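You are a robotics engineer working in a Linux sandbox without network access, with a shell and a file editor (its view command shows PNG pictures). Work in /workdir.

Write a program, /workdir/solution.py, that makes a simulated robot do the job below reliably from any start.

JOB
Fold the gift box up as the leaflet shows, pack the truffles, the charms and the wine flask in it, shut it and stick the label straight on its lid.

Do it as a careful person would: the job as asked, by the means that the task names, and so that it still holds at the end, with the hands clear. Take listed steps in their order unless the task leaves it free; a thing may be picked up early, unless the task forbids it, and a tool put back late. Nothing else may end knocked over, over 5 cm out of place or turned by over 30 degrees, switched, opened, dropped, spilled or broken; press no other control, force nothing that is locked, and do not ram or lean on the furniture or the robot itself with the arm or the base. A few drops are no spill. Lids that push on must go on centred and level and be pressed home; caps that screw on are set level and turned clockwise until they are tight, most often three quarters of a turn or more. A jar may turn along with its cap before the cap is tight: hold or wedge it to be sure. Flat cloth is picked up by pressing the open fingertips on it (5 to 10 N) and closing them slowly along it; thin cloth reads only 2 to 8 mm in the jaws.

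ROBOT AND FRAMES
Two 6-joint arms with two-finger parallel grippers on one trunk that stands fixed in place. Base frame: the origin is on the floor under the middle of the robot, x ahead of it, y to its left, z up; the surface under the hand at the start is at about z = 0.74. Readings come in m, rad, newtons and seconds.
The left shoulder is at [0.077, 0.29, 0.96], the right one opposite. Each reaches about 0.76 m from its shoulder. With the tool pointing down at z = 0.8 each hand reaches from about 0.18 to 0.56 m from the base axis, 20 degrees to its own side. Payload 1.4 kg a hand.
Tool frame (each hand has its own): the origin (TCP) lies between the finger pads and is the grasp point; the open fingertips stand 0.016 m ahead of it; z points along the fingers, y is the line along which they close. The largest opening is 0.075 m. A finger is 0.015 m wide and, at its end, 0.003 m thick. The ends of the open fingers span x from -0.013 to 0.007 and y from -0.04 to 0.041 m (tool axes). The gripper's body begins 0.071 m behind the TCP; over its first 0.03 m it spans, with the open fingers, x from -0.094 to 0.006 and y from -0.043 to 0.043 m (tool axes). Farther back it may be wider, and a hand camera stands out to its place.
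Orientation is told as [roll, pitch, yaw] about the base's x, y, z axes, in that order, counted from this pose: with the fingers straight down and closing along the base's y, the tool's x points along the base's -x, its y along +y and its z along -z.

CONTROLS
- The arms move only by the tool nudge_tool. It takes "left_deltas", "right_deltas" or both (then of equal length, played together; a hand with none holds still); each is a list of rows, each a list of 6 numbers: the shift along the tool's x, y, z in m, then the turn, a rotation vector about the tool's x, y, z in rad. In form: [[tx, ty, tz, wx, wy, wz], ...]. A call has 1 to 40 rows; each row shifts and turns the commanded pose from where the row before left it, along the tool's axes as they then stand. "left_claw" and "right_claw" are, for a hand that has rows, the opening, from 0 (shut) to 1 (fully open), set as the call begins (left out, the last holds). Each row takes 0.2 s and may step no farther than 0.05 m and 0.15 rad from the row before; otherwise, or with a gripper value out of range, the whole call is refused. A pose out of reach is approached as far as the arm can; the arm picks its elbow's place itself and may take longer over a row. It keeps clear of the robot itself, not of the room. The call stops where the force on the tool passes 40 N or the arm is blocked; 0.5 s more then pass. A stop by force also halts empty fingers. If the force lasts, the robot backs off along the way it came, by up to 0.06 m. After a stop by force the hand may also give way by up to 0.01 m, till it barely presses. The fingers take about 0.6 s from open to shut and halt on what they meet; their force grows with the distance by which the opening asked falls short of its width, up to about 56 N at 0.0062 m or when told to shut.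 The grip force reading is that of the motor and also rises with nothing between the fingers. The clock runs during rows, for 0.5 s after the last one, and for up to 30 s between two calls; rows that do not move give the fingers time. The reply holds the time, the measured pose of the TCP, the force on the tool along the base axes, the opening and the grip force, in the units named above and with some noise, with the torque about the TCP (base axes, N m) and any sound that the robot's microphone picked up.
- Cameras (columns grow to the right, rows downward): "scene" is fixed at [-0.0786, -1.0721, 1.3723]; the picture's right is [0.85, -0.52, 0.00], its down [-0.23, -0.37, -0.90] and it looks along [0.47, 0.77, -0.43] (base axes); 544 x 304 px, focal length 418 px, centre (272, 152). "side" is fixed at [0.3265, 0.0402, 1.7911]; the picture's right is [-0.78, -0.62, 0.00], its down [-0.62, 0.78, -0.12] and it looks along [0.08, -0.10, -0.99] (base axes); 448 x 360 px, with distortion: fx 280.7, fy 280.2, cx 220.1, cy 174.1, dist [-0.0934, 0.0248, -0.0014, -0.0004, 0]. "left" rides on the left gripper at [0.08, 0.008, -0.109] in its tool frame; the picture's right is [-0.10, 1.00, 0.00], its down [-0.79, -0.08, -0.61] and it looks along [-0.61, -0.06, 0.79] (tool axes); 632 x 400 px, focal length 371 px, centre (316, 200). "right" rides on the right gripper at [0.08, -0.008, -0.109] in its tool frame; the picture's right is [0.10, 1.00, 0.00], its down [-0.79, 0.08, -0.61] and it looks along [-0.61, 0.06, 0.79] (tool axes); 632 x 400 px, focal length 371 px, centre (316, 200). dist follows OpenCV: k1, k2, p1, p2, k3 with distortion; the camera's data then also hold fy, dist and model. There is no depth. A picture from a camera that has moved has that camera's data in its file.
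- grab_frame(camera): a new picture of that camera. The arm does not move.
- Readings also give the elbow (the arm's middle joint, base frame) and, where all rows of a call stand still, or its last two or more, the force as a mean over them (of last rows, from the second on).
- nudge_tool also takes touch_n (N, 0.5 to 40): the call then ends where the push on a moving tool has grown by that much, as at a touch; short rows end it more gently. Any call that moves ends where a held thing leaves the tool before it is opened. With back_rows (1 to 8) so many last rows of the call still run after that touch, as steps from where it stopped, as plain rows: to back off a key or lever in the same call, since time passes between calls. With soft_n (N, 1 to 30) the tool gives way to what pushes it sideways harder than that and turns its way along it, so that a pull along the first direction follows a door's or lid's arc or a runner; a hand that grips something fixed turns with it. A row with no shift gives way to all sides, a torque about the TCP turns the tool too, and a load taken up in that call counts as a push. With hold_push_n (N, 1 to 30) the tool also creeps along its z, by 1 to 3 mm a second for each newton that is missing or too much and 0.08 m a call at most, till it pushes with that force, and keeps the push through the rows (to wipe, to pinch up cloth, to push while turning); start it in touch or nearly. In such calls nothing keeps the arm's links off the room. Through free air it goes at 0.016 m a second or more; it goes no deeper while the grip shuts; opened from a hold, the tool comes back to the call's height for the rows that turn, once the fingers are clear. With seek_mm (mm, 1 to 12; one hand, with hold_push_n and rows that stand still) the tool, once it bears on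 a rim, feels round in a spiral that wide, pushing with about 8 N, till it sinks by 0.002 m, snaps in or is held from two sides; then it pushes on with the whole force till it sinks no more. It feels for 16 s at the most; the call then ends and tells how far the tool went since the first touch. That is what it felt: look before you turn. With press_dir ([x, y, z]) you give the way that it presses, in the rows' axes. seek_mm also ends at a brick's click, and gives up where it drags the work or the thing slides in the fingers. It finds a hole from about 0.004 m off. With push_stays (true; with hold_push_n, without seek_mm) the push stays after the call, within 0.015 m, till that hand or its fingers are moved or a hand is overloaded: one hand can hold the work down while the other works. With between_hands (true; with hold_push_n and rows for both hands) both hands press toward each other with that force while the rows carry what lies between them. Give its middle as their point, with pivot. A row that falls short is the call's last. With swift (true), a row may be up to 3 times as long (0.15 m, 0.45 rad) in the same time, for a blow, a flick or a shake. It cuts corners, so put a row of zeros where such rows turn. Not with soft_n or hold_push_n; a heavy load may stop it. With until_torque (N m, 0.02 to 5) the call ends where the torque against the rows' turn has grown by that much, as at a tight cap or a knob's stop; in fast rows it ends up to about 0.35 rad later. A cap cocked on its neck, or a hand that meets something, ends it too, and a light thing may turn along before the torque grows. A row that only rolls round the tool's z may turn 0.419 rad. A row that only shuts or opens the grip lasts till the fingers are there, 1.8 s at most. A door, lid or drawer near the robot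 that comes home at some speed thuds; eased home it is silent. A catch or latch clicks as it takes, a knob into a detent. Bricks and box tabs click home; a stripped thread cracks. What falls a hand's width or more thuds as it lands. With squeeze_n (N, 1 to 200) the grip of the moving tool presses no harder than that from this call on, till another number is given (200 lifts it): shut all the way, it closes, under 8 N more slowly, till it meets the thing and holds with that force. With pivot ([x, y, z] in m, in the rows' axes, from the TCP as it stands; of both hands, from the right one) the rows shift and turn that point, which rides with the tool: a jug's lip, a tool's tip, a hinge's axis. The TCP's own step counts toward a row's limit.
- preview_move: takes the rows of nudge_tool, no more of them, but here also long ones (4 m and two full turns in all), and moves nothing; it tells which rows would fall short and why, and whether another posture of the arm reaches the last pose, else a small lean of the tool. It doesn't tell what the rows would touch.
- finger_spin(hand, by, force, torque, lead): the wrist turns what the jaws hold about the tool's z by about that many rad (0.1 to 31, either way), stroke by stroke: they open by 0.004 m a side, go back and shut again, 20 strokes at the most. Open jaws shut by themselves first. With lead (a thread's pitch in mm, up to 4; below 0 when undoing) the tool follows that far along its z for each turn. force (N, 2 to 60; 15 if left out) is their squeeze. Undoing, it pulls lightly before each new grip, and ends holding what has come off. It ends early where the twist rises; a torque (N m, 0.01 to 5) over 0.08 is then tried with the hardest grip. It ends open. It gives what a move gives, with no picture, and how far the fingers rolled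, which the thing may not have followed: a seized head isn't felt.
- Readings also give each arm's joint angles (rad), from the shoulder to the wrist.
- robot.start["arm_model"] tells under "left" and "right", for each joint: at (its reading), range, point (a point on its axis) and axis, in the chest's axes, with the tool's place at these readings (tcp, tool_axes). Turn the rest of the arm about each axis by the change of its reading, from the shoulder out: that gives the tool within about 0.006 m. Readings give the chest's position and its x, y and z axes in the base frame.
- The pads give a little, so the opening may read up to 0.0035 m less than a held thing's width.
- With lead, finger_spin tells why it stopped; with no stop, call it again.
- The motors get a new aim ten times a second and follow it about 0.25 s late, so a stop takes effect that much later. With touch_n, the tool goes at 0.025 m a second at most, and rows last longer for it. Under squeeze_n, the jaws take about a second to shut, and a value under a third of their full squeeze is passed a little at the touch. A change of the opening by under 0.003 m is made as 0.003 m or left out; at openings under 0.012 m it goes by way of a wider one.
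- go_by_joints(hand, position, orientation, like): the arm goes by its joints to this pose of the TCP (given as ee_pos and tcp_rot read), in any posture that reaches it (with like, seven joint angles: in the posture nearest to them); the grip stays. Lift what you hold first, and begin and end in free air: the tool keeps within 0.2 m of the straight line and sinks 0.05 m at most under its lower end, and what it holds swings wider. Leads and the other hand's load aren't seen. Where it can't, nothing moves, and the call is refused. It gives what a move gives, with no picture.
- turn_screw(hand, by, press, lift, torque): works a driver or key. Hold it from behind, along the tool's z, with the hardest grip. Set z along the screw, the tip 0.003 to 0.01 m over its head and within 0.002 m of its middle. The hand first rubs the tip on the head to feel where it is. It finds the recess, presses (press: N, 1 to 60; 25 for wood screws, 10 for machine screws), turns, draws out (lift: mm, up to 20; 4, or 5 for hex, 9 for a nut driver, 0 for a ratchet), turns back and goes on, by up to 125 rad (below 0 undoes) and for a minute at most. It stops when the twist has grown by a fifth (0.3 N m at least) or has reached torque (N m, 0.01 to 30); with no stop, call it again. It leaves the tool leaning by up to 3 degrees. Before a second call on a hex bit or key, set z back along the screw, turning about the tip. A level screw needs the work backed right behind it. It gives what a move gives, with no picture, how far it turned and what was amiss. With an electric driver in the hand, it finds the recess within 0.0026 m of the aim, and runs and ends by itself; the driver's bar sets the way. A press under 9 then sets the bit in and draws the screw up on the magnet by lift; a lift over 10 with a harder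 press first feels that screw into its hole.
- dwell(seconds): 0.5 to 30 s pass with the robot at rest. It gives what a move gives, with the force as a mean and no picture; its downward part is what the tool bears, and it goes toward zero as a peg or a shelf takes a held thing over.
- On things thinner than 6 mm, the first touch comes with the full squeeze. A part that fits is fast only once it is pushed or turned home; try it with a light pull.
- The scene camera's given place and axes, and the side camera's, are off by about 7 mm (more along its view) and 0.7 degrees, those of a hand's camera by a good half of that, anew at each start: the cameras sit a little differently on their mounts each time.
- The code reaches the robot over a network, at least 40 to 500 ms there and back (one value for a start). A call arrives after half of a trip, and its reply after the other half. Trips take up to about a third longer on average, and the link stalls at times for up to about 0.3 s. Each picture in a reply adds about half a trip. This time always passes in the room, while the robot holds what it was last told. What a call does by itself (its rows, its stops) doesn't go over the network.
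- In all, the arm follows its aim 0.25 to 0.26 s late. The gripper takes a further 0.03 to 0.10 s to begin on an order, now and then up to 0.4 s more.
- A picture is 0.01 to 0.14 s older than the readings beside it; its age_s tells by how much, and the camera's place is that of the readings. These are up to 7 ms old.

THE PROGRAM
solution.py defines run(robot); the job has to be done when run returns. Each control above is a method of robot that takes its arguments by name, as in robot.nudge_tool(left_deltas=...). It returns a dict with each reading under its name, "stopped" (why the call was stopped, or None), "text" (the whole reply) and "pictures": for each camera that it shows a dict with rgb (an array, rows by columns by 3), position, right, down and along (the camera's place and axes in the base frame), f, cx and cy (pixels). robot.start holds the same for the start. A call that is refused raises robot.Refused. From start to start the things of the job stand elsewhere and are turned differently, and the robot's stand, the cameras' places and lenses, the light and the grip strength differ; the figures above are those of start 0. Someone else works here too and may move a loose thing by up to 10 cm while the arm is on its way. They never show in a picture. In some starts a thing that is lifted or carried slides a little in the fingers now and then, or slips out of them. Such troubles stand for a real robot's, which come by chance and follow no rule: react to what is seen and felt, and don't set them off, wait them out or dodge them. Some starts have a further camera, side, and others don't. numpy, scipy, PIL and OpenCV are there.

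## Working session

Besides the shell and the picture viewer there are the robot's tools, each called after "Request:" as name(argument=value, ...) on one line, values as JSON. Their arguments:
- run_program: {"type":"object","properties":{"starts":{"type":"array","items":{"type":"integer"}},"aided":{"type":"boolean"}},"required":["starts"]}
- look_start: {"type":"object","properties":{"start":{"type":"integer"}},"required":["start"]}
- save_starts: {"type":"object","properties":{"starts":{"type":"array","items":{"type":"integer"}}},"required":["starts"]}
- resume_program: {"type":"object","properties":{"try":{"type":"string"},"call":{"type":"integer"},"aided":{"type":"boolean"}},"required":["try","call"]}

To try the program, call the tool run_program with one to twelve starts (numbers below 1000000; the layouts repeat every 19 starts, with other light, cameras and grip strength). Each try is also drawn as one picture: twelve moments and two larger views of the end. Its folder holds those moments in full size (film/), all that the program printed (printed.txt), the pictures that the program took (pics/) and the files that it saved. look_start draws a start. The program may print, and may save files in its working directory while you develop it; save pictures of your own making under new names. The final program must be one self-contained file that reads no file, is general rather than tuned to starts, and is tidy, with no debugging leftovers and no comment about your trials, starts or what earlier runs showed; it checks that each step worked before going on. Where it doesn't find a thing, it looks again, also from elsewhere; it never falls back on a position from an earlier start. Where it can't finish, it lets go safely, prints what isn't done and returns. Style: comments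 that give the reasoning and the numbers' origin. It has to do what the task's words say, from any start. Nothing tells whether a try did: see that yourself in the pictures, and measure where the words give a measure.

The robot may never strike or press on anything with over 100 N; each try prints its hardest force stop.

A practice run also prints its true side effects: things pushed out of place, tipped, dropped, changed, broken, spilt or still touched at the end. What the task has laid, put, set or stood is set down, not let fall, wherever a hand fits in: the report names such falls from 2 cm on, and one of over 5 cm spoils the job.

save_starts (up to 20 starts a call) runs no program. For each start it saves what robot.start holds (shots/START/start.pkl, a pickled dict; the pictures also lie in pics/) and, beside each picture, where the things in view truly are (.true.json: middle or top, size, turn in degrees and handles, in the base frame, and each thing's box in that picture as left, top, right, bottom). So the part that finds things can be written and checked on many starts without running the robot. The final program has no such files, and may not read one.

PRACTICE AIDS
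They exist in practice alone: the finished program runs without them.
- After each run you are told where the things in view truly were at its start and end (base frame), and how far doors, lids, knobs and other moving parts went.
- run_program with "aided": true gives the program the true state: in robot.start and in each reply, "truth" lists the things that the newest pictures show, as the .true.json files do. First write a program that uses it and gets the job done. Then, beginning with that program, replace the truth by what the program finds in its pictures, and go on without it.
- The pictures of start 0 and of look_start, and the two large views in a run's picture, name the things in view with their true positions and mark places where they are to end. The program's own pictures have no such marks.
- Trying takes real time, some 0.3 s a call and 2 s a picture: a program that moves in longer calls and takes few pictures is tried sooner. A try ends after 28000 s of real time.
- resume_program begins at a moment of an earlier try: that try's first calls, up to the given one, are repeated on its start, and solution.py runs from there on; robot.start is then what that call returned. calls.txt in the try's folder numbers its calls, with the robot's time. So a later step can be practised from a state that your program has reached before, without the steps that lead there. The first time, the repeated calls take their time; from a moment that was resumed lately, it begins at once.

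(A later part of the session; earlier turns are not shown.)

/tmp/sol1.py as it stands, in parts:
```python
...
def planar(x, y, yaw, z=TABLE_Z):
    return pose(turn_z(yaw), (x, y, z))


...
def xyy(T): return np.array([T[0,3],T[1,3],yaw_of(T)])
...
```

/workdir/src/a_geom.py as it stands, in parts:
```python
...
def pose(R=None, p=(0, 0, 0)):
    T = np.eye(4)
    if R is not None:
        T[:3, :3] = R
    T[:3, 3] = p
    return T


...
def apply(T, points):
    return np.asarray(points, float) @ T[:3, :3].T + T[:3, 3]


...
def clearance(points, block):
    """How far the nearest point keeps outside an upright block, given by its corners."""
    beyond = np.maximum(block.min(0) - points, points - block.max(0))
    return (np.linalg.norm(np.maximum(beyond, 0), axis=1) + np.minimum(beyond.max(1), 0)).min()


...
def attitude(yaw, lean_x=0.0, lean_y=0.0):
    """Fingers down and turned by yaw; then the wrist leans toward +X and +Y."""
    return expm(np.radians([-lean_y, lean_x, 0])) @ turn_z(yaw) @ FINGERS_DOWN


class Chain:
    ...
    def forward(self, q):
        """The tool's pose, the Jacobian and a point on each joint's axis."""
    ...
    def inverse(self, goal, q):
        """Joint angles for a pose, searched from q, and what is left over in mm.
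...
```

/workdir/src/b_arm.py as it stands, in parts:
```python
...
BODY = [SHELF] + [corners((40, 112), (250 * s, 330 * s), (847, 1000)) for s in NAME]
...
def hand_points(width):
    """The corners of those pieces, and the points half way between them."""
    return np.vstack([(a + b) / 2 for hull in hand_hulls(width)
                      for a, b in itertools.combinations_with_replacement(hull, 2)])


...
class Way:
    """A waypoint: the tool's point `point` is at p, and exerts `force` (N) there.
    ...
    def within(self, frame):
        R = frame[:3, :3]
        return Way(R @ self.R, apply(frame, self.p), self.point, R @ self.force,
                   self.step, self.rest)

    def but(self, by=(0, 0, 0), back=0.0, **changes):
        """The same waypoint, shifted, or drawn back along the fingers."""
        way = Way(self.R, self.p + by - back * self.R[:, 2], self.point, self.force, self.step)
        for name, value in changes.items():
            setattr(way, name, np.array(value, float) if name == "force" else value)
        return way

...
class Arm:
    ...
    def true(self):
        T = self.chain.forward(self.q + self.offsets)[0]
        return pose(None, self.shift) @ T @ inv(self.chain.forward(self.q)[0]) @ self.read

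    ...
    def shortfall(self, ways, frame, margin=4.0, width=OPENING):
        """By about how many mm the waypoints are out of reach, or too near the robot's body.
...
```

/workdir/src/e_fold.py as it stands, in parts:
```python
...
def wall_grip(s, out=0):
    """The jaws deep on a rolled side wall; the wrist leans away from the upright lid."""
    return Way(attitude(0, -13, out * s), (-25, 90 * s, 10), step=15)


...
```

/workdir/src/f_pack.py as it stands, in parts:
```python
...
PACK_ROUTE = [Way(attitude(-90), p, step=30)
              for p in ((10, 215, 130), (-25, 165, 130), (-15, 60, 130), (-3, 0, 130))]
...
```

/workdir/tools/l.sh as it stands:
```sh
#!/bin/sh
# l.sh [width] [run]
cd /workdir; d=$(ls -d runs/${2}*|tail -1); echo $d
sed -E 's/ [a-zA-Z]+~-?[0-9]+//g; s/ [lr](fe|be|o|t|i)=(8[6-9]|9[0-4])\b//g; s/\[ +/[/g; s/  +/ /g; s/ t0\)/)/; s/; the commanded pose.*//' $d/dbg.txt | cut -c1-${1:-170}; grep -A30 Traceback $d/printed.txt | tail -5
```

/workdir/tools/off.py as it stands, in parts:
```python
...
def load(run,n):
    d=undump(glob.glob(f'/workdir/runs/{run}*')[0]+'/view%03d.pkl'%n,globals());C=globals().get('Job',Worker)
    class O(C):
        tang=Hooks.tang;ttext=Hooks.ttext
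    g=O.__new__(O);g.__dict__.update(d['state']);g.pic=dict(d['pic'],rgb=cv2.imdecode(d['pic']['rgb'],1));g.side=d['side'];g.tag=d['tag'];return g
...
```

```bash
cd /workdir; cat src/e_fold.py
```

```text
# ---------------------------------------------------------------- folding floor and walls

# The creases are stiff, and spring back by half of their turn or by some 60 degrees,
# whichever is less. So each is bent well past its place, with the box held against it.

def on_panel(name, angles, X, Y, gap=0.0):
    """A point of the flat blank, `gap` outside the folded panel, and the panel's inward normal."""
    T = panel_poses(angles)[name]
    return apply(T, (X, Y, -gap)), T[:3, 2]


def front_grip(s, out=30, Y=62, z=35, tilt=0):
    """The jaws on the front wall; the wrist leans `out` to leave room for the other arm."""
    R = expm([0, np.radians(tilt), 0]) @ attitude(-90 * s, 0, out * s)
    return Way(R, (-56.5 + z * sind(tilt), Y * s, z * cosd(tilt)), step=15)


def wall_grip(s, out=0):
    """The jaws deep on a rolled side wall; the wrist leans away from the upright lid."""
    return Way(attitude(0, -13, out * s), (-25, 90 * s, 10), step=15)


def lid_grip(back):
    """The right jaws on the lid's far corner, from the side; they can't lean back with it."""
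    T = panel_poses({"back": back, "lid": 2})["lid"]
    return Way(expm([0, np.radians(min(88 - back, 8)), 0]) @ attitude(90, 0, -52), apply(T, (222, -62, 1.3)), step=15)


LOOSE = {"back": 9, "lid": 4}           # how far they stray, till the side walls hold them


class Folder(Worker):
    """Folds the blank into an open box."""

    def attempt(self, what, side, step, *arguments, tries=3):
        """Runs a step, which checks its own result, till it has worked.

        In between, the hand on `side` looks where the box has got to, unless that is None.
        """
        holding = set(self.holds)
        for _ in range(tries):
            try:
                return step(*arguments)
            except Trouble as trouble:
                why = trouble
            for s in NAME:
                if s in holding and s in self.holds:
                    self.hold(s, 8)
                else:
                    self.withdraw(s)
            if side:
                self.look(side, LOOSE)
        raise Trouble("%s: %s" % (what, why))

    def check(self, side, crease, expected, least, creases=None, spot=NEAR):
        """Looks whether a crease has stayed bent."""
        self.box.angles[crease] = expected
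        views = self.look(side, {crease: 7, **(creases or {})}, spot)
        self.box.measure(views, crease, np.arange(-100, 31, 5))
        if self.box.angles[crease] < least:
            raise Trouble("the crease has not stayed bent")

    # ------------------------------------------------------------ holding the box

    def take(self, side, way, approach, opening, push):
        def grip():
            self.go(side, approach + [way], opening)
            self.go(side, [way.but(rest=3)], 0)
            if not self.pinches(side):
                raise Trouble("the jaws have missed it")

        self.attempt("taking hold of the box", side, grip)
        self.holds[side] = self.box.frame, way
        self.hold(side, push)

    def hold(self, side, push):
        """Presses the held box on the table, where friction keeps it in place."""
        self.go(side, [self.holds[side][1].but(force=(0, 0, -push), rest=1)])

    def take_front(self, side, way, push):
        self.take(side, way, [way.but((-5, 15 * side, 35), 65, step=40), way.but(back=50)], 28, push)

    def take_wall(self, side, push):
        way = wall_grip(side)
        self.take(side, way, [way.but(back=85, step=40, rest=2)], 34, push)

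    def let_go(self, side):
        way = self.holds[side][1]
        self.hold(side, 0)
        back = (95 - way.p[2]) / -way.R[2, 2] if way.p[2] < 95 else 90
        self.go(side, [way.but(rest=2), way.but(back=back)], 27)
        del self.holds[side]

    def carry(self, side, preferred, work, push):
        """Slides the held box to a place that suits `work`, near `preferred` = (x, y, yaw)."""
        place, (frame, way) = self.find_place(preferred, work), self.holds[side]
        beside = (0, -150 * side, 0)
        if np.linalg.norm(apply(place, beside) - apply(self.box.frame, beside)) > 30:
            self.park(-side)
        self.holds[side] = place @ inv(self.box.frame) @ frame, way
        self.box.frame = place
        self.go(side, [way.but((0, 0, 2)), way.but(force=(0, 0, -push), rest=2)])

    # ------------------------------------------------------------ the front and back walls

    def make_room(self, s):
        """Pushes the blank away from the robot, if the shelf bars hand s from its front edge.

        Gives whether it had to.
        """

        def barred(frame, spare):
            # The hand's hulls are 16 mm too generous on this side.
            way = Way(attitude(-90 * s, -17), (-134, 48 * s, 0), (0, -20 * s, 16))
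            return self.arm[s].shortfall([way], frame, 0, 40) > 16 - spare

        start, yaw = self.box.frame, yaw_of(self.box.frame)
        if not barred(start, 3):
            return False
        # Askew, the blank is shorter from front to back.
        for turned, spare in itertools.product(yaw - s * np.arange(0, 30, 3), (15, 8)):
            goals = [planar(start[0, 3] + dx, start[1, 3], turned) for dx in range(0, 160, 4)]
            goal = next((goal for goal in goals if not barred(goal, spare)), start)
            if apply(goal, self.box.outline["tuck"])[:, 0].max() < self.room[1]:
                break
        # A fingertip in each of two opposite corners between ear and flap steers it fully.

        def corner(h, gap, z, squeeze=0.0, step=40):
            inward = np.array([h * s, -h, 0])
            return Way(attitude(-90 * h, 4), (-61.5 * h * s, 147 * h, z) - gap * inward,
                       force=squeeze * inward - (0, 0, 2.5 * (z == 0)), step=step)

        self.both({h: [corner(h, 14, 110), corner(h, 14, 20)] for h in NAME}, {h: 0 for h in NAME})
        for h in NAME:
            self.touch(h, corner(h, 0, 0).R, corner(h, 14, 0).p[:2], force=7)
        paths = {h: [corner(h, 14, 0).within(start), corner(h, 0, 0, 3, 5).within(start)] for h in NAME}
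        for t in np.linspace(0, 1, 7)[1:]:
            frame = planar(*((1 - t) * start + t * goal)[:2, 3], (1 - t) * yaw + t * yaw_of(goal))
            for h in NAME:
                paths[h].append(corner(h, 0, 0, 3, 8).within(frame))
        self.both(paths, frame=BASE)
        self.box.frame = goal
        self.both({h: [corner(h, 0, 0, 3).but(rest=3), corner(h, 6, 1, step=5), corner(h, 10, 15, step=7),
                       corner(h, 14, 110)] for h in NAME})
        return True

    def lift_front(self):
        """Raises the front wall off the table and takes it in the jaws; gives that hand.

        Nothing fits under the flat card. So one hand pins the floor while a fingertip of the
        other bears on the wall's cut edge and lifts it by friction, till it slips off near
        30 degrees. The wall then stays high enough for the fingertip to get under it.
        """
        for k in range(3):
            s = LEFT if yaw_of(self.box.frame) < 0 else RIGHT
            self.park(-s)
            self.look(s, {"front": 5}, (-60, 150, 110))
            if k:       # the last push fell short, so the leaflet may be in the way
                self.room[1] = apply(self.box.frame, self.box.outline["tuck"])[:, 0].max()
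            if not self.make_room(s):
                break
        lean, pad, Y = attitude(50 * s, 11, -37 * s), (0, -20 * s, 16), 48 * s

        def pin(push, against=0.0):
            return Way(lean, (-3, 12 * s, 1.5), lowest(lean), (-against, 0, -push))

        def beside(tilt, X, z, force=(0, 0, 0), step=40):
            return Way(attitude(-90 * s, -tilt), (X, Y, z), pad, force, step)

        def lifting(angle, tilt, push, up=0.0, under=0.0):
            X = -56.5 - 71 * cosd(angle) + under * np.tan(np.radians(tilt))
            return beside(tilt, X, 71 * sind(angle) - under, (push, 0, up))

        self.both({-s: [pin(0).but((3, -82 * s, 120)), pin(0).but((0, 0, 18))],
                   s: [beside(4, -136, 100).but((0, 40 * s, 0)), beside(4, -136, 20)]}, {-s: 0, s: 40})
        self.touch(-s, lean, pin(0).p[:2], 1.5, lowest(lean))
        self.both({-s: [pin(21)], s: [beside(4, -135, 15)]})
        self.touch(s, attitude(-90 * s, -4), (-135, Y), 0, pad, 7)
        self.go(s, [beside(4, -135, 0, (0, 0, -4)), beside(4, -125, 0, (3, 0, -4), 4).but(rest=1)])
        # The crease takes up to 4.5 N at the edge, and the friction there is 0.5: hence 9 N.
        self.both({s: [beside(4, -127.5, 0, (push, 0, -3)) for push in (4.5, 6, 7.5, 9)],
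                   -s: [pin(21, against) for against in (2.3, 3.5, 4.7, 5.9)]})
        self.go(s, [lifting(angle, 4 + angle / 3, 9, min(angle / 4, 2)) for angle in range(3, 28, 3)])
        self.both({s: [lifting(27, 15, 4), lifting(24, 16, 0, 0, -3), beside(17, -134, 25),
                       beside(17, -134, 4, step=9)], -s: [pin(17, 3), pin(17)]})
        self.touch(s, attitude(-90 * s, -17), (-133, Y), 0, pad, 6)
        self.both({s: [lifting(4, 17, push, 0, 4) for push in (1, 3, 5, 6)],
                   -s: [pin(17, against) for against in (1, 2, 3, 4)]})
        self.go(s, [lifting(angle, 17, 6, 2, 4) for angle in (8, 12, 17, 22, 27)])
        self.both({s: [lifting(angle, 18, push, 1, under) for angle, push, under in
                       ((33, 5.5, 4), (40, 5, 5), (47, 4, 8), (54, 3.5, 13), (62, 3, 22))],
                   -s: [pin(17, against) for against in (4, 3, 3, 2, 2)]})
        way = front_grip(s, tilt=-18)
        self.both({s: [way.but(step=8, rest=1)], -s: [pin(12)]}, {s: 20})
        self.go(s, [way.but(rest=3)], 0)
        self.go(-s, [pin(0), pin(0).but((13, -82 * s, 100))])
        if not self.pinches(s):
            raise Trouble("the jaws have missed it")
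        # The wall's edge may have caught on the finger, short of the intended grip.
        caught = apply(inv(self.box.frame) @ self.arm[s].true(), TIP) - way.p
        self.holds[s] = self.box.frame @ pose(None, caught * (caught[2] > 3)), way
        self.hold(s, 0)
        self.check(-s, "front", 72, 50)
        return s, caught[2] > 3

    def flip(self):
        """Creases the back wall, which is too stiff to lift by friction with the lid on it.

        The left hand pins it, and the right swings the floor up and over it by the front wall.
        """
        lean = attitude(-90, 20, 40)
        pin = Way(lean, (112, 82, 1.5), lowest(lean))

        def swung(angle, inward, onward):
            radial, tangent = np.array([-cosd(angle), 0, sind(angle)]), np.array([sind(angle), 0, cosd(angle)])
            way = front_grip(RIGHT, tilt=min(angle / 3 - 5, 8))
            return way.but((113, 0, 0) + 113 * radial, force=onward * tangent - inward * radial, step=12)

        self.go(LEFT, [pin.but((5, 48, 90)), pin.but((0, 0, 14))], 0)
        self.touch(LEFT, lean, pin.p[:2], 1.5, pin.point)
        self.go(LEFT, [pin.but(force=(0, 0, -19))])
        # The two creases take 5 N at the front wall. The inward force keeps the hinge on the table.
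        self.go(RIGHT, [swung(angle, min(angle / 7, 10), min(3 + angle / 16, 7.5)) for angle in range(6, 103, 6)])
        for onward in (7.5, 10, 12.5, 15):
            self.go(RIGHT, [swung(102, 10, onward).but(rest=3)])
            if apply(inv(self.frame(RIGHT)) @ self.arm[RIGHT].true(), TIP)[0] > swung(102, 0, 0).p[0]:
                break
        # From here on the floor presses the crease on the table, and the pin is in its way.
        self.go(RIGHT, [swung(105, 14, 7)])
        self.go(LEFT, [pin.but((38, 58, 70)), Way(attitude(-45, -10, 20), (130, 270, 190), pin.point)])
        self.go(RIGHT, [swung(angle, 14 - (angle - 110) / 5, 5) for angle in range(110, 147, 6)])
        self.wait(5)
        self.go(RIGHT, [swung(angle, 3 * (angle > 60), -1) for angle in range(130, -1, -10)])
        self.hold(RIGHT, 10)
        self.box.angles["lid"] = 3
        self.check(LEFT, "back", 62, 45, LOOSE)

    def overfold_front(self, top):
        """Bends the front wall right over, to `top` degrees.

        Twisting it, the right hand soon meets the back wall. So it opens wide, and the left goes
        on with a finger laid across the wall's edge: pressed straight down, the box stays put.
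        """

        def across(angle, push=0.0, above=0.0, step=5):
            edge = on_panel("front", {"front": angle}, -127.5, 80, 0)[0]
            return Way(attitude(-90, -52), edge + (0, 0, above), (0, -5.5, 2), (0, 0, -push), step)

        twist = [front_grip(RIGHT, 30 + tilt / 6, tilt=tilt).but(force=(0, 0, -6)) for tilt in (0, 12, 24, 34)]
        self.go(RIGHT, twist)
        self.go(LEFT, [across(124, 0, 60, 40).but((0, 70, 0)), across(124, 0, 35, 25), across(124, 0, 8, 12),
                       across(124, 6)], 0)
        self.both({RIGHT: [twist[-1].but(force=(0, 0, 0), rest=3)], LEFT: [across(127, 8)]}, {RIGHT: OPENING})
        self.go(LEFT, [across(134, 8), across(141, 9), across(top, 11).but(rest=2)])
        self.wait(3)
        self.go(LEFT, [across(138, 6), across(124, 4)])
        self.go(RIGHT, [twist[-1].but(rest=4)], 0)
        self.go(LEFT, [across(124, 0, 8), across(124, 0, 35, 15), across(124, 0, 60, 30).but((0, 70, 0))])
        self.go(RIGHT, twist[::-1])

    def set_front(self):
        """Creases the front wall so that it stays upright by itself."""
        grip, ears = front_grip(RIGHT), [("front ear", s) for s in NAME]
        for top in (148, 152, 156):
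            self.overfold_front(top)
            self.go(RIGHT, [grip.but(rest=3)], 36)
            # The side flaps have bent the ears back a little.
            self.box.angles.update(dict.fromkeys(ears, -7), front=84)
            self.look(LEFT, {**LOOSE, "front": 6, **dict.fromkeys(ears, 6)})
            rest, self.box.angles["front"] = self.box.angles["front"], 90
            self.go(RIGHT, [grip.but(rest=3)], 0)
            self.hold(RIGHT, 8)
            if rest > 81:
                return
        raise Trouble("the front wall springs back too far")

    def take_lid(self):
        """The right hand changes over to the lid, and so holds the back wall upright.

        If that leant back, its ear's corner would keep the side wall from closing.
        """
        self.take_front(LEFT, front_grip(LEFT, 28, 54, 46, -2), 8)     # high, over the folded ear
        self.let_go(RIGHT)
        self.look(RIGHT, LOOSE)
        leaning = lid_grip(self.box.angles["back"] + self.box.angles["lid"] / 2)
        self.take(RIGHT, lid_grip(86), [leaning.but((-60, 0, 0), 95, step=40), leaning.but(back=90, step=30), leaning], 70, 9)
        self.let_go(LEFT)
        self.box.angles.update(back=86, lid=2, front=88)
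        self.look(LEFT, {"back": 4, "lid": 4, "front": 3, ("outer", LEFT): 4})
        frame, way = self.holds[RIGHT]
        self.holds[RIGHT] = frame, way.but((2.5 * np.clip(self.box.angles["back"] - 86, -5, 5), 0, 0))
        self.hold(RIGHT, 10)

    # ------------------------------------------------------------ the ears

    def fold_back_ear(self, s, top):
        """Pushes the ear round from behind."""
        ear, rest = ("back ear", s), self.box.angles["back"]

        def at(wall, angle, yaw, lean_x, lean_y, push=0.0, gap=4):
            p, normal = on_panel(ear, {"back": wall if s == LEFT else min(wall, rest + 4), ear: angle}, 83, 128 * s, gap)
            return Way(attitude(yaw * s, lean_x, lean_y * s), p, force=push * normal, step=7)

        # The hand lies low, so that its body passes under the lid's wing.
        behind = at(rest, 0, 10, 0, 55, gap=17)
        self.go(s, [behind.but((-10, 80 * s, 70), step=40), behind.but((0, 30 * s, 16), step=20), behind], 0)
        # Till the left side wall holds it, the push draws the back wall up as well.
        self.go(s, [at(rest + 10, 0, 10, 0, 56, 1), at(90, 0, 12, -3, 57, 2), at(90, 30, 25, -12, 54, 3),
                    at(90, 60, 42, -21, 47, 2), at(90, 90, 55, -26, 40, 2), at(88, 115, 60, -28, 38, 2),
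                    at(84, top, 60, -29, 37, 2)])
        self.wait(3)
        clear = at(90, 85, 55, -26, 40, gap=12)
        self.go(s, [at(88, 110, 60, -28, 38), clear, clear.but((-10, 70 * s, 70), step=20)])
        self.check(s, ear, top - 62, 55, LOOSE)

    def fold_front_ear(self, s):
        ear = "front ear", s

        def at(angle, yaw, lean_x, lean_y, push=0.0, gap=4):
            p, normal = on_panel(ear, {"front": min(self.box.angles["front"] + 3, 90), ear: angle}, -98.5, 126 * s, gap)
            return Way(attitude(yaw * s, lean_x, lean_y * s), p, force=push * normal, step=8)

        before = at(min(self.box.angles.get(ear, 0), 0), -70, -10, 25, gap=15)
        self.go(s, [before.but((0, 50 * s, 90), step=40), before.but(step=15)], 0)
        self.go(s, [at(0, -70, -10, 25, 2), at(22, -65, -12, 25, 3), at(45, -60, -14, 25, 3),
                    at(68, -55, -12, 27, 2), at(90, -50, -10, 30, 2), at(115, -50, -8, 33, 2),
                    at(144, -50, -8, 38, 2)])
        self.wait(3)
        clear = at(85, -50, -10, 30, gap=12)
        self.go(s, [at(110, -50, -8, 33), clear, clear.but((0, 50 * s, 80), step=20)])
        self.check(s, ear, 80, 55, LOOSE)

    # ------------------------------------------------------------ the side walls

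    def raise_flap(self, s):
        """The holding hand tips the box, so that the other can fork the flap and crease it."""
        grip = self.holds[-s][1]
        lift = (1, 0, 16) if s == LEFT else (0, 0, 1)

        def fork(Y, z, lean=48, force=(0, 0, 0), step=12):
            return Way(attitude(0, 0, lean * s), (-15, Y * s, z), (0, 32.5 * s, 16), force, step)

        def at(angle, radius, lean, push=0.0):
            return fork(93.4 + radius * cosd(angle) + 1.5 * sind(angle),
                        1.5 + radius * sind(angle) - 1.5 * cosd(angle), lean,
                        (0, -s * push * sind(angle), push * cosd(angle)))

        self.both({-s: [grip.but(lift).within(about((0, -93 * s, 0), (4.8 * s, 0, 0)))],
                   s: [fork(255, 90, step=40)]}, {s: 65})
        self.go(s, [fork(254, 12, step=25), fork(220, 11, step=8)])
        self.both({-s: [grip.but((0, 0, 2)), grip.but(force=(0, 0, -10))],
                   s: [at(7, 125, 48), at(12, 122, 48, 0.5)]})
        # The fork moves in toward the crease: pushed at its end, the flap would bend at the next one.
        self.go(s, [at(20, 112, 48, 1), at(30, 102, 48, 2), at(45, 97, 45, 2), at(60, 95, 38, 2),
                    at(78, 95, 30, 2)])
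        self.wait(3)
        self.go(s, [at(55, 97, 40), at(35, 105, 48), at(25, 135, 48), at(22, 165, 48), at(45, 200, 40)])
        self.box.angles.update({("top", s): 4, ("inner", s): 3})
        self.check(s, ("outer", s), 26, 14, {**LOOSE, ("top", s): 7}, FAR)

    def roll_wall(self, s):
        """Stands the outer wall up, and turns the inner wall over it into the box."""
        angles = self.box.angles
        end = on_panel(("inner", s), angles, 0, 240 * s)[0]
        under = min(22, np.degrees(np.arctan2(end[2], abs(end[1]) - 93.4)) - 8)

        def stick(angle, radius, lean, push=0.0):
            normal = np.array([0, -s * sind(angle), cosd(angle)])
            p = (-36, s * (93.4 + radius * cosd(angle)), 1.5 + radius * sind(angle))
            return Way(attitude(0, -10, lean * s), p - 5 * normal, force=push * normal, step=12)

        def over(angle, radius, lean, push=3.0):
            normal = np.array([0, -s * sind(angle), cosd(angle)])
            p = (-34, s * (90 + radius * cosd(angle)), 72 + radius * sind(angle))
            return Way(attitude(0, -11, lean * s), p - 3 * normal, (0, -39 * s, 16), push * normal, 10)

        self.go(s, [stick(45, 200, 40).but(step=40), stick(under - 2, 170, 40), stick(under, 128, 40)], 0)
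        self.go(s, [stick(45, 126, 40, 1), stick(60, 124, 36, 1.5), stick(75, 122, 28, 1.5),
                    stick(90, 120, 22, 2), over(100, 50, 20, 0).but((0, 2 * s, 0))])
        # Opened, the inner finger goes on with the flap while the outer one stays outside the box.
        self.go(s, [over(100, 50, 20, 0).but(rest=2)], OPENING)
        self.go(s, [over(110, 45, 20), over(130, 42, 18), over(150, 42, 15), over(170, 42, 12),
                    over(190, 48, 8), over(210, 54, 4)])

    def pinch_wall(self, s):
        """Presses the two layers together, which also grips the ears between them."""
        grip = wall_grip(s).but((0, 0, 28))
        for width, out in ((55, 5), (40, 3), (25, 1)):      # leaning out, it clears the other arm
            self.go(s, [wall_grip(s, out).but((0, s * (5 - width / 2), 28), rest=1)], width)
        self.go(s, [grip.but((0, -2 * s, 0), rest=3)], 0)
        self.holds[s] = self.box.frame, grip
        self.box.angles.update({(name, s): 90 for name in ("outer", "top", "inner", "front ear", "back ear")})
        self.hold(s, 6)

    def lock_wall(self, s):
        """Slides down the pinched wall, which draws the tabs into the floor till they click."""
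        (frame, high), grip, clicks = self.holds[s], wall_grip(s), self.clicks
        z = high.p[2]
        for k in range(3):
            if k or self.arm[s].width > 10.5:   # two layers and an ear read 9 mm
                # The tabs have stuck on the floor short of their slots. A low pinch shifts them.
                self.go(s, [grip.but((0, -3 * s, z - 10), rest=2), grip.but((0, -7 * s, 0), step=8)], 36)
                self.go(s, [grip.but((0, -2 * s, 0), rest=5)], 0, squeeze_n=200)
                self.go(s, [grip.but(rest=2), high.but(step=10)], 20)
            # The pads slide under twice their squeeze. Aimed just past them, the hand pushes with 30 N at most.
            squeeze, z = 16, high.p[2]
            self.go(s, [high.but(rest=4)], 0, squeeze_n=squeeze)
            while self.clicks == clicks and z > 16 and squeeze > 6:
                self.go(s, [grip.but((0, 0, z - 14), force=(0, 0, -21), step=3, rest=2)], 0, squeeze_n=squeeze)
                before, z = z, apply(inv(frame) @ self.arm[s].true(), TIP)[2]
                squeeze -= 2 if z > before - 1.5 else 0
            self.go(s, [grip.but((0, 0, z - 10))])
            if self.clicks > clicks:
                break
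        else:
            raise Trouble("the %s wall's tabs don't click home" % NAME[s])
        self.go(s, [grip.but((0, 0, z - 10), rest=2), grip.but(step=10)], 22, squeeze_n=200)
        self.go(s, [grip.but(rest=3)], 0)
        self.holds[s] = frame, grip

    def seat_wall(self, s):
        """Presses the wall's top down on the ears, which sets the front and back walls square."""
        # Laid across it, the finger bears on the top's inner edge.
        across = Way(attitude(-15 * s, 0, 50 * s), (-36, 85 * s, 75), (0, 5.5 * s, 2), step=4)
        self.go(s, [across.but((-10, 10 * s, 35), step=30), across.but((0, 0, 6), step=12)], 0)
        self.go(s, [across.but((0, 0, -3), force=(0, 0, -18), rest=3)])
        self.go(s, [across.but((0, 0, 6)), across.but((-10, 10 * s, 35), step=15)])

    # ------------------------------------------------------------ in the leaflet's order

    def raise_walls(self):
        s, caught = self.attempt("raising the front wall", None, self.lift_front)

        def work(job):
            job.holds[s] = job.holds[s][0], front_grip(s)
            job.hold(s, 6)
            job.box.angles["front"] = 90
            job.look(-s, {"front": 3})
            # The right hand is to hold the wall, and exactly.
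            for taker in [RIGHT] if s == LEFT else [LEFT, RIGHT] if caught else []:
                job.take_front(taker, front_grip(taker), 6)
                job.let_go(-taker)
                job.look(-taker, {"front": 3})
            job.attempt("raising the back wall", LEFT, job.flip)
            job.set_front()

        self.holds[s] = self.holds[s][0], front_grip(s, tilt=-4)
        self.carry(s, (320, -20, 0), work, 0)
        work(self)

    def fold_left_ears(self):
        def work(job):
            job.look(LEFT, LOOSE)
            job.attempt("folding an ear", LEFT, job.fold_back_ear, LEFT, 138)
            job.attempt("folding an ear", LEFT, job.fold_front_ear, LEFT)
            job.attempt("raising the left wall", LEFT, job.raise_flap, LEFT)

        self.carry(RIGHT, (330, -10, 0), work, 8)
        work(self)

    def fold_left_side(self):
        def work(job):
            job.look(LEFT, LOOSE)
            job.take_lid()
            job.roll_wall(LEFT)
            job.pinch_wall(LEFT)
            job.lock_wall(LEFT)
            job.let_go(RIGHT)
            job.box.angles.update(back=84, front=87, lid=0)

        self.carry(RIGHT, (330, 0, 0), work, 8)
        work(self)

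    def fold_right_side(self):
        def work(job):
            job.look(RIGHT, {"front": 3, "back": 3, "lid": 4})
            job.attempt("folding an ear", RIGHT, job.fold_back_ear, RIGHT, 146)
            job.attempt("folding an ear", RIGHT, job.fold_front_ear, RIGHT)
            job.attempt("raising the right wall", RIGHT, job.raise_flap, RIGHT)
            job.roll_wall(RIGHT)
            job.pinch_wall(RIGHT)
            job.lock_wall(RIGHT)
            for s in NAME:
                job.hold(-s, 8)
                job.let_go(s)
                job.seat_wall(s)
                if s == LEFT:
                    job.take_wall(s, 8)
            job.box.angles.update(front=89, back=89, lid=0)

        self.carry(LEFT, (330, 50, 0), work, 8)
        work(self)
        self.park(RIGHT)
```

```bash
cd /workdir; cat src/b_arm.py; sed -n '/^def hand_hulls/,/^class /p' src/a_geom.py | head -70
```

```text
# ---------------------------------------------------------------- moving the arms

# Joint stiffness in N mm/rad: the motors' gains (from the lag of the readings
# under load), less a quarter for the links' own flex.
STIFFNESS = 0.75e3 * np.array([300, 330, 400, 17, 14, 10.0])

# The robot keeps its hands off the shelf that the arms stand on, and off their feet.
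SHELF = corners((-160, 160), (-420, 420), (812, 847))
BODY = [SHELF] + [corners((40, 112), (250 * s, 330 * s), (847, 1000)) for s in NAME]


def hand_hulls(width):
    """Convex pieces that cover a gripper, in its tool frame; the fingers come first."""
    # Sections of a finger: z, x of its sloping side, thickness.
    sections = ((16, -6, 3), (0, -19, 6), (-21, -37, 17), (-41, -63, 25), (-55, -92, 26))
    fingers = [np.array([(x, g * (width / 2 + y), z) for z, slope, thick in sections[k:k + 2]
                         for x, y in ((slope, 0), (slope, 0.7 * thick), (6, 0), (6, thick))], float)
               for g in (-1, 1) for k in range(len(sections) - 1)]
    return fingers + [corners((-95, 5), (-55, 55), (-57, -101)),        # racks and body
                      corners((-76, -12), (-32, 32), (-100, -230)),     # wrist motors
                      corners((-20, 98), (-26, 26), (-90, -130))]       # camera on its arm


@functools.cache
def hand_points(width):
    """The corners of those pieces, and the points half way between them."""
    return np.vstack([(a + b) / 2 for hull in hand_hulls(width)
                      for a, b in itertools.combinations_with_replacement(hull, 2)])


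class Trouble(Exception):
    """A step did not go as it should."""


class Way:
    """A waypoint: the tool's point `point` is at p, and exerts `force` (N) there.

    `step` is the travel per row of 0.2 s on the way to it, `rest` the rows spent there.
    """

    def __init__(self, R, p, point=TIP, force=(0, 0, 0), step=40.0, rest=0):
        self.R, self.p = R, np.array(p, float)
        self.point, self.force = np.array(point, float), np.array(force, float)
        self.step, self.rest = step, rest

    def pose(self):
        return pose(self.R, self.p - self.R @ self.point)

    def within(self, frame):
        R = frame[:3, :3]
        return Way(R @ self.R, apply(frame, self.p), self.point, R @ self.force,
                   self.step, self.rest)

    def but(self, by=(0, 0, 0), back=0.0, **changes):
        """The same waypoint, shifted, or drawn back along the fingers."""
        way = Way(self.R, self.p + by - back * self.R[:, 2], self.point, self.force, self.step)
        for name, value in changes.items():
            setattr(way, name, np.array(value, float) if name == "force" else value)
        return way

    def rows_from(self, last):
        travel = np.linalg.norm(self.p - apply(last.pose(), self.point))
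        turn = np.linalg.norm(logm(last.R.T @ self.R))
        load = np.linalg.norm(self.force - last.force)
        return max(1, int(np.ceil(max(travel / self.step, turn / 0.125, load / 8) - 1e-6)))

    def blend(self, last, t):
        start = apply(last.pose(), self.point)
        return Way(last.R @ expm(t * logm(last.R.T @ self.R)), start + t * (self.p - start),
                   self.point, last.force + t * (self.force - last.force))


class Arm:
    """One arm: what it was told, what it reads and where it truly is."""

    def __init__(self, side, reply):
        self.side, self.name = side, NAME[side]
        chest = pose(np.array(reply["chest axes"]).T, 1e3 * np.array(reply["chest position"]))
        self.chain = Chain(reply["arm_model"][self.name], chest)
        self.offsets = np.zeros(6)      # true joint angles less the readings
        self.shift = np.zeros(3)        # what is left over near the present work
        self.mount = None               # the hand camera's pose in the tool frame
        self.update(reply)
        self.rebase(self.read)

    def update(self, reply):
        R = Rotation.from_euler("xyz", reply[self.name + "_tcp_rot"]).as_matrix()
        self.read = pose(R @ FINGERS_DOWN, 1e3 * np.array(reply[self.name + "_ee_pos"]))
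        self.q = np.array(reply[self.name + "_joint angles"])[Chain.JOINTS]
        self.width = 1e3 * reply[self.name + "_width"]
        self.felt = np.array(reply[self.name + "_force"])

    def rebase(self, told):
        """Plans on from where the tool is; the robot counts its next rows from `told`."""
        self.told, self.q_told = told, self.q + self.offsets
        T = self.true()
        self.way = Way(T[:3, :3], apply(T, TIP))

    def true(self):
        T = self.chain.forward(self.q + self.offsets)[0]
        return pose(None, self.shift) @ T @ inv(self.chain.forward(self.q)[0]) @ self.read

    def correct(self, by):
        """The tool has been found to lie `by` from where it was thought to be."""
        self.shift = self.shift + by
        self.way = self.way.but(by)

    def astray(self, limit=8):
        return np.linalg.norm(apply(self.true(), self.way.point) - self.way.p) > limit

    def aimed(self, way, q):
        """The readings to ask for: the soft joints must be aimed past a point to push on it."""
        wrench = np.r_[way.force, np.cross(way.R @ way.point, way.force)]
        return q + self.chain.forward(q)[1].T @ wrench / STIFFNESS - self.offsets

    def command(self, way):
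        self.q_told, _ = self.chain.inverse(pose(None, -self.shift) @ way.pose(), self.q_told)
        return self.chain.forward(self.aimed(way, self.q_told))[0]

    def shortfall(self, ways, frame, margin=4.0, width=OPENING):
        """By about how many mm the waypoints are out of reach, or too near the robot's body.

        `margin` is the degrees that each joint is to have to spare.
        """
        q, (low, high), worst = self.chain.at, self.chain.range.T, 0.0
        for way in ways:
            way = way.within(frame)
            q, miss = self.chain.inverse(way.pose(), q)
            both = np.array([q, self.aimed(way, q)])
            spare = np.degrees(np.minimum(both - low, high - both).min())
            hand = apply(self.chain.forward(both[1])[0], hand_points(width))
            near = min(clearance(hand, block) for block in BODY)
            worst = max(worst, miss - 0.5 + 3 * max(margin - spare, 0), 8 - near)
        return worst

    def reaches(self, ways, frame, margin=4.0):
        return self.shortfall(ways, frame, margin) <= 0


class Rig:
    """Plays lists of waypoints on one arm or both."""

    def __init__(self, robot):
        self.robot = robot
        self.arm = {s: Arm(s, robot.start) for s in NAME}
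        self.clicks = 0

    def call(self, tool, **arguments):
        reply = getattr(self.robot, tool)(**arguments)
        for arm in self.arm.values():
            arm.update(reply)
        for line in reply["text"].splitlines():
            self.clicks += line.count("click") if line.startswith("heard") else 0
        return reply

    def play(self, paths, opening=None, **options):
        """Moves through paths = {side: [Way, ...]}, given in the base frame.

        Two paths run in step, waypoint by waypoint. `opening` = {side: mm} is set first.
        Gives why the move ended early, or None.
        """
        poses = {s: [] for s in paths}
        for k in range(max(map(len, paths.values()))):
            ways = {s: path[min(k, len(path) - 1)] for s, path in paths.items()}
            n = max(way.rows_from(self.arm[s].way) for s, way in ways.items())
            rest = max(path[k].rest for path in paths.values() if k < len(path))
            for s, way in ways.items():
                arm = self.arm[s]
                poses[s] += [arm.command(way.blend(arm.way, (i + 1) / n)) for i in range(n)]
                poses[s] += [poses[s][-1]] * rest
                arm.way = way
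        for s, width in (opening or {}).items():
            options[NAME[s] + "_claw"] = float(np.clip(width / OPENING, 0, 1))
        return self._send(poses, options)

    def _send(self, poses, options):
        """Sends the poses in calls of at most 40 rows."""
        restarts = 0
        while any(poses.values()):
            poses = self._split({s: [self.arm[s].told] + p for s, p in poses.items()})
            deltas = {NAME[s] + "_deltas": self._rows([self.arm[s].told] + p[:40])
                      for s, p in poses.items()}
            reply = self.call("nudge_tool", **deltas, **options)
            why, sent = reply["stopped"], 40
            # Only the last row matters: the arm gets past one on the way as well as it can.
            last = str(len(next(iter(deltas.values()))))
            short = [name for name, rows in re.findall(r"(left|right) hand out of reach[^:]*: row ([\d, ]+)",
                                                       reply["text"]) if last in re.findall(r"\d+", rows)]
            for s, p in poses.items():
                self.arm[s].told = self.arm[s].read if why or NAME[s] in short else p[:40][-1]
            if "held thing left" in str(why) and restarts < 4:
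                # Card that gives in the jaws is reported so too; the steps check their grips.
                row = re.search(r"stopped in row (\d+)", reply["text"])
                sent, restarts = int(row.group(1)) - 1 if row else 0, restarts + 1
            elif why or any(self.arm[s].astray() for s, p in poses.items() if NAME[s] in short and len(p) <= 40):
                for s in poses:
                    self.arm[s].rebase(self.arm[s].told)
                return why or "a pose is out of reach"
            poses = {s: p[sent:] for s, p in poses.items()}
        return None

    @staticmethod
    def _split(poses):
        """The poses after the first, with more put in where a step is too long for a row."""
        out = {s: [] for s in poses}
        for k in range(1, len(next(iter(poses.values())))):
            steps = {s: inv(p[k - 1]) @ p[k] for s, p in poses.items()}
            n = max(1 + int(max(np.linalg.norm(d[:3, 3]) / 49,
                                np.linalg.norm(logm(d[:3, :3])) / 0.148))
                    for d in steps.values())
            for s, d in steps.items():
                out[s] += [poses[s][k - 1] @ pose(expm(logm(d[:3, :3]) * t), d[:3, 3] * t)
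                           for t in np.arange(1, n + 1) / n]
        return out

    @staticmethod
    def _rows(poses):
        steps = [inv(a) @ b for a, b in zip(poses, poses[1:])]
        return [[*map(float, d[:3, 3] / 1e3), *map(float, logm(d[:3, :3]))] for d in steps]
```

```bash
cd /workdir; cat > /tmp/a.py <<'E'
import sys;sys.path.insert(0,'/workdir/tools')
from off import *
g=load('109_start93',56)
print(xyy(g.tray.frame),g.room)
A=g.arm[1]
W=PACK_ROUTE+[PACK_ROUTE[-1].but((0,0,-125))]
for pl in [(361,-35,26),(361,-70,26),(361,-100,26),(340,-70,26),(340,-100,27),(380,-70,27),(380,-100,27),(361,-70,20),(361,-70,33)]:
    F=planar(*pl)
    print(pl,[round(A.shortfall([w],F,6,40)) for w in W],round(A.shortfall([wall_grip(1),wall_grip(1).but(back=85)],F,6,40)))
import pickle
for n in range(19):
    fs=glob.glob(f'/workdir/shots/{n}/pics/*scene*.true.json') or glob.glob(f'/workdir/shots/{n}/*scene*.true.json')
    T={}
    for f in glob.glob(f'/workdir/shots/{n}/**/*.true.json',recursive=True):
        d=json.load(open(f))
        for t in (d if isinstance(d,list) else d.get('things',[])): T[t['name']]=t
    print(n,*[(k[:6],*np.round(1e3*np.array(T[k]['centre'][:2])).astype(int).tolist(),int(T[k]['yaw'])) for k in ('gift tray','truffles','charms','wine flask','label feeder') if k in T])
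E
python3 /tmp/a.py
```

```text
[465.1 222.7  23.3] [np.float64(311.4776044476651), np.float64(787.9238356573101)]
(361, -35, 26) [0, 0, 0, 0, 0] 0
(361, -70, 26) [0, 0, 0, 31, 0] 0
(361, -100, 26) [0, 0, 0, 54, 9] 0
(340, -70, 26) [0, 0, 0, 19, 0] 12
(340, -100, 27) [0, 0, 0, 43, 0] 13
(380, -70, 27) [0, 0, 0, 43, 0] 0
(380, -100, 27) [0, 0, 0, 59, 21] 0
(361, -70, 20) [0, 0, 0, 30, 0] 0
(361, -70, 33) [0, 0, 0, 32, 0] 0
0 ('truffl', 476, 268, -105) ('charms', 394, 290, -105) ('wine f', 558, 246, -15)
1 ('gift t', 369, 286, -81) ('truffl', 369, 286, -81) ('charms', 285, 274, -81) ('wine f', 453, 299, 9)
2 ('gift t', 471, 390, -82) ('truffl', 471, 390, -82) ('charms', 387, 378, -82) ('wine f', 555, 403, 8) ('label ', 441, -304, -74)
3 ('truffl', 336, 305, 82) ('charms', 420, 292, 82) ('wine f', 252, 317, 172)
4 ('gift t', 426, 174, -98) ('truffl', 426, 174, -98) ('charms', 342, 186, -98) ('wine f', 510, 162, -8)
5 ('gift t', 376, 262, 86) ('truffl', 376, 262, 86) ('charms', 461, 255, 86) ('wine f', 292, 268, 176)
6 ('gift t', 465, 302, -85) ('truffl', 465, 302, -85) ('charms', 381, 294, -85) ('wine f', 550, 309, 5)
7 ('gift t', 388, 352, 74) ('truffl', 388, 352, 74) ('charms', 470, 328, 74) ('wine f', 307, 376, 164)
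8 ('gift t', 466, 289, -86) ('truffl', 466, 289, -86) ('charms', 381, 283, -86) ('wine f', 551, 294, 4)
9 ('gift t', 419, 245, -94) ('truffl', 419, 245, -94) ('charms', 335, 251, -94) ('wine f', 504, 239, -4) ('label ', 406, -458, -109)
10 ('gift t', 369, 296, -98) ('truffl', 369, 296, -98) ('charms', 285, 308, -98) ('wine f', 453, 283, -8)
11 ('gift t', 423, 360, -98) ('truffl', 423, 360, -98) ('charms', 339, 372, -98) ('wine f', 507, 347, -8) ('label ', 484, -339, -121)
12 ('truffl', 367, 269, -90) ('charms', 282, 270, -90) ('wine f', 452, 269, 0)
13 ('truffl', 423, 322, -73) ('charms', 342, 297, -73) ('wine f', 505, 347, 17)
14 ('gift t', 394, 405, -72) ('truffl', 394, 405, -72) ('charms', 313, 379, -72) ('wine f', 475, 430, 18) ('label ', 378, -327, -60)
15 ('gift t', 374, 256, -101) ('truffl', 374, 256, -101) ('charms', 291, 273, -101) ('wine f', 458, 239, -11)
16 ('gift t', 368, 409, -76) ('truffl', 368, 409, -76) ('charms', 285, 388, -76) ('wine f', 450, 429, 14)
17 ('truffl', 468, 218, -67) ('charms', 390, 184, -67) ('wine f', 547, 251, 23)
18 ('truffl', 371, 358, -83) ('charms', 287, 347, -83) ('wine f', 455, 369, 7)
```

```bash
cd /workdir; for s in 80 66 81 78 82; do echo == $s; tools/l.sh 140 109_start$s | sed -n '/SAVED s5/,$p' | grep -v -E "settle off|look [LR]|inbox True|SAVED|fold_wing|fold_tuck"; done
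```

```text
== 80
524 c231 carry L | B=89 F=89 box(357 -35 y27)
 item v60 ffles e(-5.9 -10.9 y-0.9)
568 c236 pack_item truffles | B=89 F=89 box(356 -35 y28)
 item v67 harms e(-5.2 -4.9 y-0.9)
 moved True v68 0.22 [-1.0 -9.0 1.0]
605 c256 pack_item charms TROUBLE the box has been moved | b=89 box(386 -100 y31)
 item v73 harms e(-0.1 5.0 y-1.1)
642 c276 pack_item charms | F=89 b=89 box(386 -100 y31)
 item v80 flask e(-4.1 -13.4 y-1.6)
680 c296 pack_item wine flask | B=89 F=89 box(386 -100 y31)
 !! left hand out of reach, approached as far as the arm can: row 5 (row 5: the arm would meet the robot's body; short by 0.011 m and 0.052 
707 c323 carry L | B=89 F=89 box(337 -77 y16 t1)
824 c366 close_lid | box(334 -72 y16)
 label v102 label e(-8.9 -3.6 y-0.2) sh [0.3 -0.0 -3.7]
858 c383 peel_label | box(334 -72 y16)
874 c390 lay_label | F=89 L=91 T=88 rw=92 box(334 -72 y16)
STOP sticking the label on it isn't seen on the lid
== 66
587 c231 carry L | B=88 F=90 box(356 -37 y25)
639 c236 pack_item truffles TROUBLE it isn't found | box(356 -38 y25)
693 c249 pack_item truffles TROUBLE it isn't found | box(356 -38 y25)
 item v77 ffles e(-3.9 11.7 y0.2)
774 c262 pack_item truffles | B=89 F=90 box(361 -38 y27)
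 item v84 harms e(-3.6 11.9 y-0.3)
816 c288 pack_item charms | B=89 F=90 box(364 -37 y28)
 item v91 flask e(-3.5 5.0 y-0.1)
859 c308 pack_item wine flask | B=89 F=90 box(365 -37 y29)
890 c335 carry L | B=89 F=90 box(337 -2 y10)
1021 c378 close_lid | box(336 -1 y10)
 label v113 label e(8.4 7.6 y1.2) sh [0.3 0.1 -3.2]
1043 c395 peel_label TROUBLE the label has been moved | box(336 -1 y10)
 label v116 label e(8.0 6.6 y1.0) sh [0.5 0.2 -3.6]
1058 c401 peel_label TROUBLE the label has been moved | box(336 -1 y10)
 label v119 label e(7.9 6.5 y1.0) sh [0.5 0.2 -3.7]
1073 c407 peel_label TROUBLE the label has been moved | box(336 -1 y10)
STOP sticking the label on taking the label: the label has been moved
== 81
595 c230 carry L | B=88 F=90 box(360 -29 y27)
 item v60 ffles e(-0.8 -2.1 y-1.2)
647 c235 pack_item truffles | B=89 F=90 box(361 -29 y28)
 item v67 harms e(-1.2 -6.9 y-1.1)
692 c255 pack_item charms | B=89 F=90 box(364 -29 y29)
 item v74 flask e(-0.4 6.2 y-2.1)
735 c275 pack_item wine flask | B=89 F=90 box(364 -29 y29)
767 c302 carry L | B=89 F=90 box(355 -12 y17)
903 c345 close_lid | box(350 -13 y17)
 label v96 label e(-6.8 -1.7 y0.0) sh [-0.2 0.3 -3.2]
942 c362 peel_label | box(350 -13 y17)
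960 c369 lay_label | F=89 L=88 T=91 lw=92 rw=93 box(346 -14 y16)
 onlid v102 [8.0 1.5 0.5] true [4.2 -17.9 1.0]
996 c378 press_label | B=91 F=89 L=92 T=88 rw=93 box(346 -14 y16)
 onlid v104 [6.8 1.3 0.5] true [4.2 -17.9 1.0]
END b=90 rw=93 box(346 -14 y16) ('truffles', [0.345, -0.006, 0.751], 106.0, 0) ('charms', [0.346, -0.01, 0.768], 106.0, 0) ('wine flask', [0
== 78
498 c226 carry L | B=89 F=89 box(357 7 y26)
 item v60 ffles e(0.2 -0.8 y0.5)
546 c231 pack_item truffles | F=89 b=89 box(358 7 y26)
 item v67 harms e(-0.2 -0.1 y0.5)
582 c251 pack_item charms | F=89 b=90 box(360 8 y27)
 item v75 flask e(2.4 -9.6 y1.4)
627 c271 pack_item wine flask | F=89 b=90 box(360 8 y27)
655 c300 carry L | B=89 F=89 box(342 9 y11)
772 c343 close_lid | box(341 9 y10)
 label v97 label e(6.0 2.2 y0.4) sh [0.0 0.3 -0.9]
807 c360 peel_label | box(341 9 y10)
822 c367 lay_label | F=89 L=91 T=89 lw=92 rw=89 box(336 9 y10)
 onlid v103 [14.1 2.2 1.4] true [14.0 -18.7 1.0]
850 c376 press_label | B=91 F=89 L=92 T=88 rw=89 box(325 0 y8)
 onlid v105 [16.9 -0.0 2.7] true [13.6 -18.1 1.0]
STOP sticking the label on it lies 17 mm and 3 degrees off
== 82
507 c231 carry L | B=89 F=90 box(351 -13 y28)
 item v62 ffles e(16.0 -11.9 y-1.2)
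553 c236 pack_item truffles | B=89 F=90 box(354 -15 y28)
 item v69 harms e(15.2 -9.2 y-1.1)
588 c256 pack_item charms | B=89 F=90 box(360 -15 y32)
 item v76 flask e(18.1 -22.5 y-1.4)
627 c276 pack_item wine flask | B=89 F=90 box(364 -13 y34)
649 c303 carry L | B=89 F=90 box(328 38 y11)
766 c346 close_lid | box(324 37 y10)
 label v98 label e(3.2 -9.6 y-0.4) sh [0.5 -0.1 -0.7]
799 c363 peel_label | box(324 37 y10)
814 c370 lay_label | F=89 L=90 T=90 lw=92 rw=90 box(321 37 y10)
 onlid v104 [14.6 1.5 -0.0] true [7.7 -19.6 0.0]
843 c379 press_label | B=91 F=89 L=91 T=88 rw=90 box(286 40 y7)
 nomatch v105 0.63
 onlid v108 [6.3 7.7 0.2] true [7.7 -19.1 -1.0]
END b=90 lw=92 box(286 40 y7) ('truffles', [0.29, 0.051, 0.751], -83.0, 0) ('charms', [0.289, 0.039, 0.768], -83.0, 0) ('wine flask', [0.289
```

```bash
cd /workdir; cat > /tmp/a.py <<'E'
import sys;sys.path.insert(0,'/workdir/tools')
from off import *
g=load('109_start93',56)
A=g.arm[1]
print(np.degrees(A.chain.range).round().T)
for pl in [(361,-35,26),(361,-70,26),(361,-100,26),(340,-100,27)]:
  F=planar(*pl)
  for w in [Way(attitude(-90),(-3,0,z)) for z in (130,115,100,5)]+[Way(attitude(-90,0,l),(-3,0,130)) for l in(8,15)]:
    w=w.within(F);q,miss=A.chain.inverse(w.pose(),A.chain.at)
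    hand=apply(A.chain.forward(q)[0],hand_points(40))
    print(pl,w.p.round(),np.degrees(q).round(),round(miss,1),round(min(clearance(hand,b) for b in BODY)))
E
python3 /tmp/a.py; grep -n "def attitude" -A8 src/a_geom.py; sed -n '/^PANELS/,/^def panel_poses/p' src/a_geom.py | head -5; grep -n "wing" src/a_geom.py
```

```text
[[-148.0  -88.0    2.0  -88.0    2.0 -118.0]
 [ 173.0  118.0  175.0   88.0  178.0  118.0]]
(361, -35, 26) [358.0 -36.0 870.0] [ 50.0  57.0  42.0  81.0  90.0 -14.0] 0.0 173
(361, -35, 26) [358.0 -36.0 855.0] [ 50.0  56.0  46.0  77.0  90.0 -14.0] 0.0 168
(361, -35, 26) [358.0 -36.0 840.0] [ 50.0  56.0  50.0  74.0  90.0 -14.0] 0.0 161
(361, -35, 26) [358.0 -36.0 745.0] [ 50.0  62.0  61.0  57.0  90.0 -14.0] 0.0 132
(361, -35, 26) [358.0 -36.0 870.0] [ 49.0  45.0  63.0  64.0  88.0 -15.0] 0.0 170
(361, -35, 26) [358.0 -36.0 870.0] [ 48.0  37.0  77.0  52.0  86.0 -15.0] 0.0 157
(361, -70, 26) [358.0 -71.0 870.0] [ 52.0  67.0  23.0  88.0  90.0 -12.0] 13.7 172
(361, -70, 26) [358.0 -71.0 855.0] [ 52.0  69.0  21.0  88.0  90.0 -12.0] 7.7 166
(361, -70, 26) [358.0 -71.0 840.0] [ 52.0  72.0  20.0  88.0  90.0 -12.0] 2.4 160
(361, -70, 26) [358.0 -71.0 745.0] [ 52.0  72.0  42.0  67.0  90.0 -12.0] 0.0 132
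(361, -70, 26) [358.0 -71.0 870.0] [ 52.0  53.0  47.0  71.0  88.0 -12.0] 0.0 170
(361, -70, 26) [358.0 -71.0 870.0] [ 51.0  43.0  65.0  57.0  87.0 -12.0] 0.0 157
(361, -100, 26) [ 358.0 -101.0  870.0] [ 54.0  71.0  14.0  88.0  90.0 -10.0] 37.9 168
(361, -100, 26) [ 358.0 -101.0  855.0] [ 54.0  73.0  14.0  87.0  90.0 -10.0] 32.7 161
(361, -100, 26) [ 358.0 -101.0  840.0] [ 54.0  74.0  14.0  86.0  90.0 -10.0] 27.9 154
(361, -100, 26) [ 358.0 -101.0  745.0] [ 54.0  85.0  14.0  79.0  90.0 -10.0] 9.5 130
(361, -100, 26) [ 358.0 -101.0  870.0] [ 54.0  71.0  14.0  88.0  89.0 -10.0] 0.3 170
(361, -100, 26) [ 358.0 -101.0  870.0] [ 53.0  51.0  53.0  62.0  87.0 -10.0] 0.0 157
(340, -100, 27) [ 337.0 -101.0  870.0] [56.0 69.0 18.0 88.0 90.0 -7.0] 25.7 151
(340, -100, 27) [ 337.0 -101.0  855.0] [56.0 71.0 17.0 88.0 90.0 -7.0] 20.1 146
(340, -100, 27) [ 337.0 -101.0  840.0] [56.0 74.0 15.0 88.0 90.0 -7.0] 15.1 140
(340, -100, 27) [ 337.0 -101.0  745.0] [56.0 79.0 26.0 74.0 90.0 -7.0] 0.0 110
(340, -100, 27) [ 337.0 -101.0  870.0] [56.0 59.0 38.0 76.0 89.0 -7.0] 0.0 151
(340, -100, 27) [ 337.0 -101.0  870.0] [55.0 47.0 60.0 59.0 88.0 -7.0] 0.0 141
85:def attitude(yaw, lean_x=0.0, lean_y=0.0):
86-    """Fingers down and turned by yaw; then the wrist leans toward +X and +Y."""
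87-    return expm(np.radians([-lean_y, lean_x, 0])) @ turn_z(yaw) @ FINGERS_DOWN
88-
89-
90-class Chain:
91-    """One arm's kinematics, from the model that the robot gives at the start."""
92-    JOINTS = [0, 1, 3, 4, 5, 6]         # the third of the seven readings is a dummy
93-
PANELS = _make_panels()
CARD = (-0.2, 2.8)                      # heights of the flat card's two red faces


def panel_poses(angles, panels=PANELS):
157:    wing = [(129, 82), (131, 92), (135.5, 103), (142.7, 113.5), (152, 124), (163, 134),
163:                ("wing", "lid", 82, wing),
```

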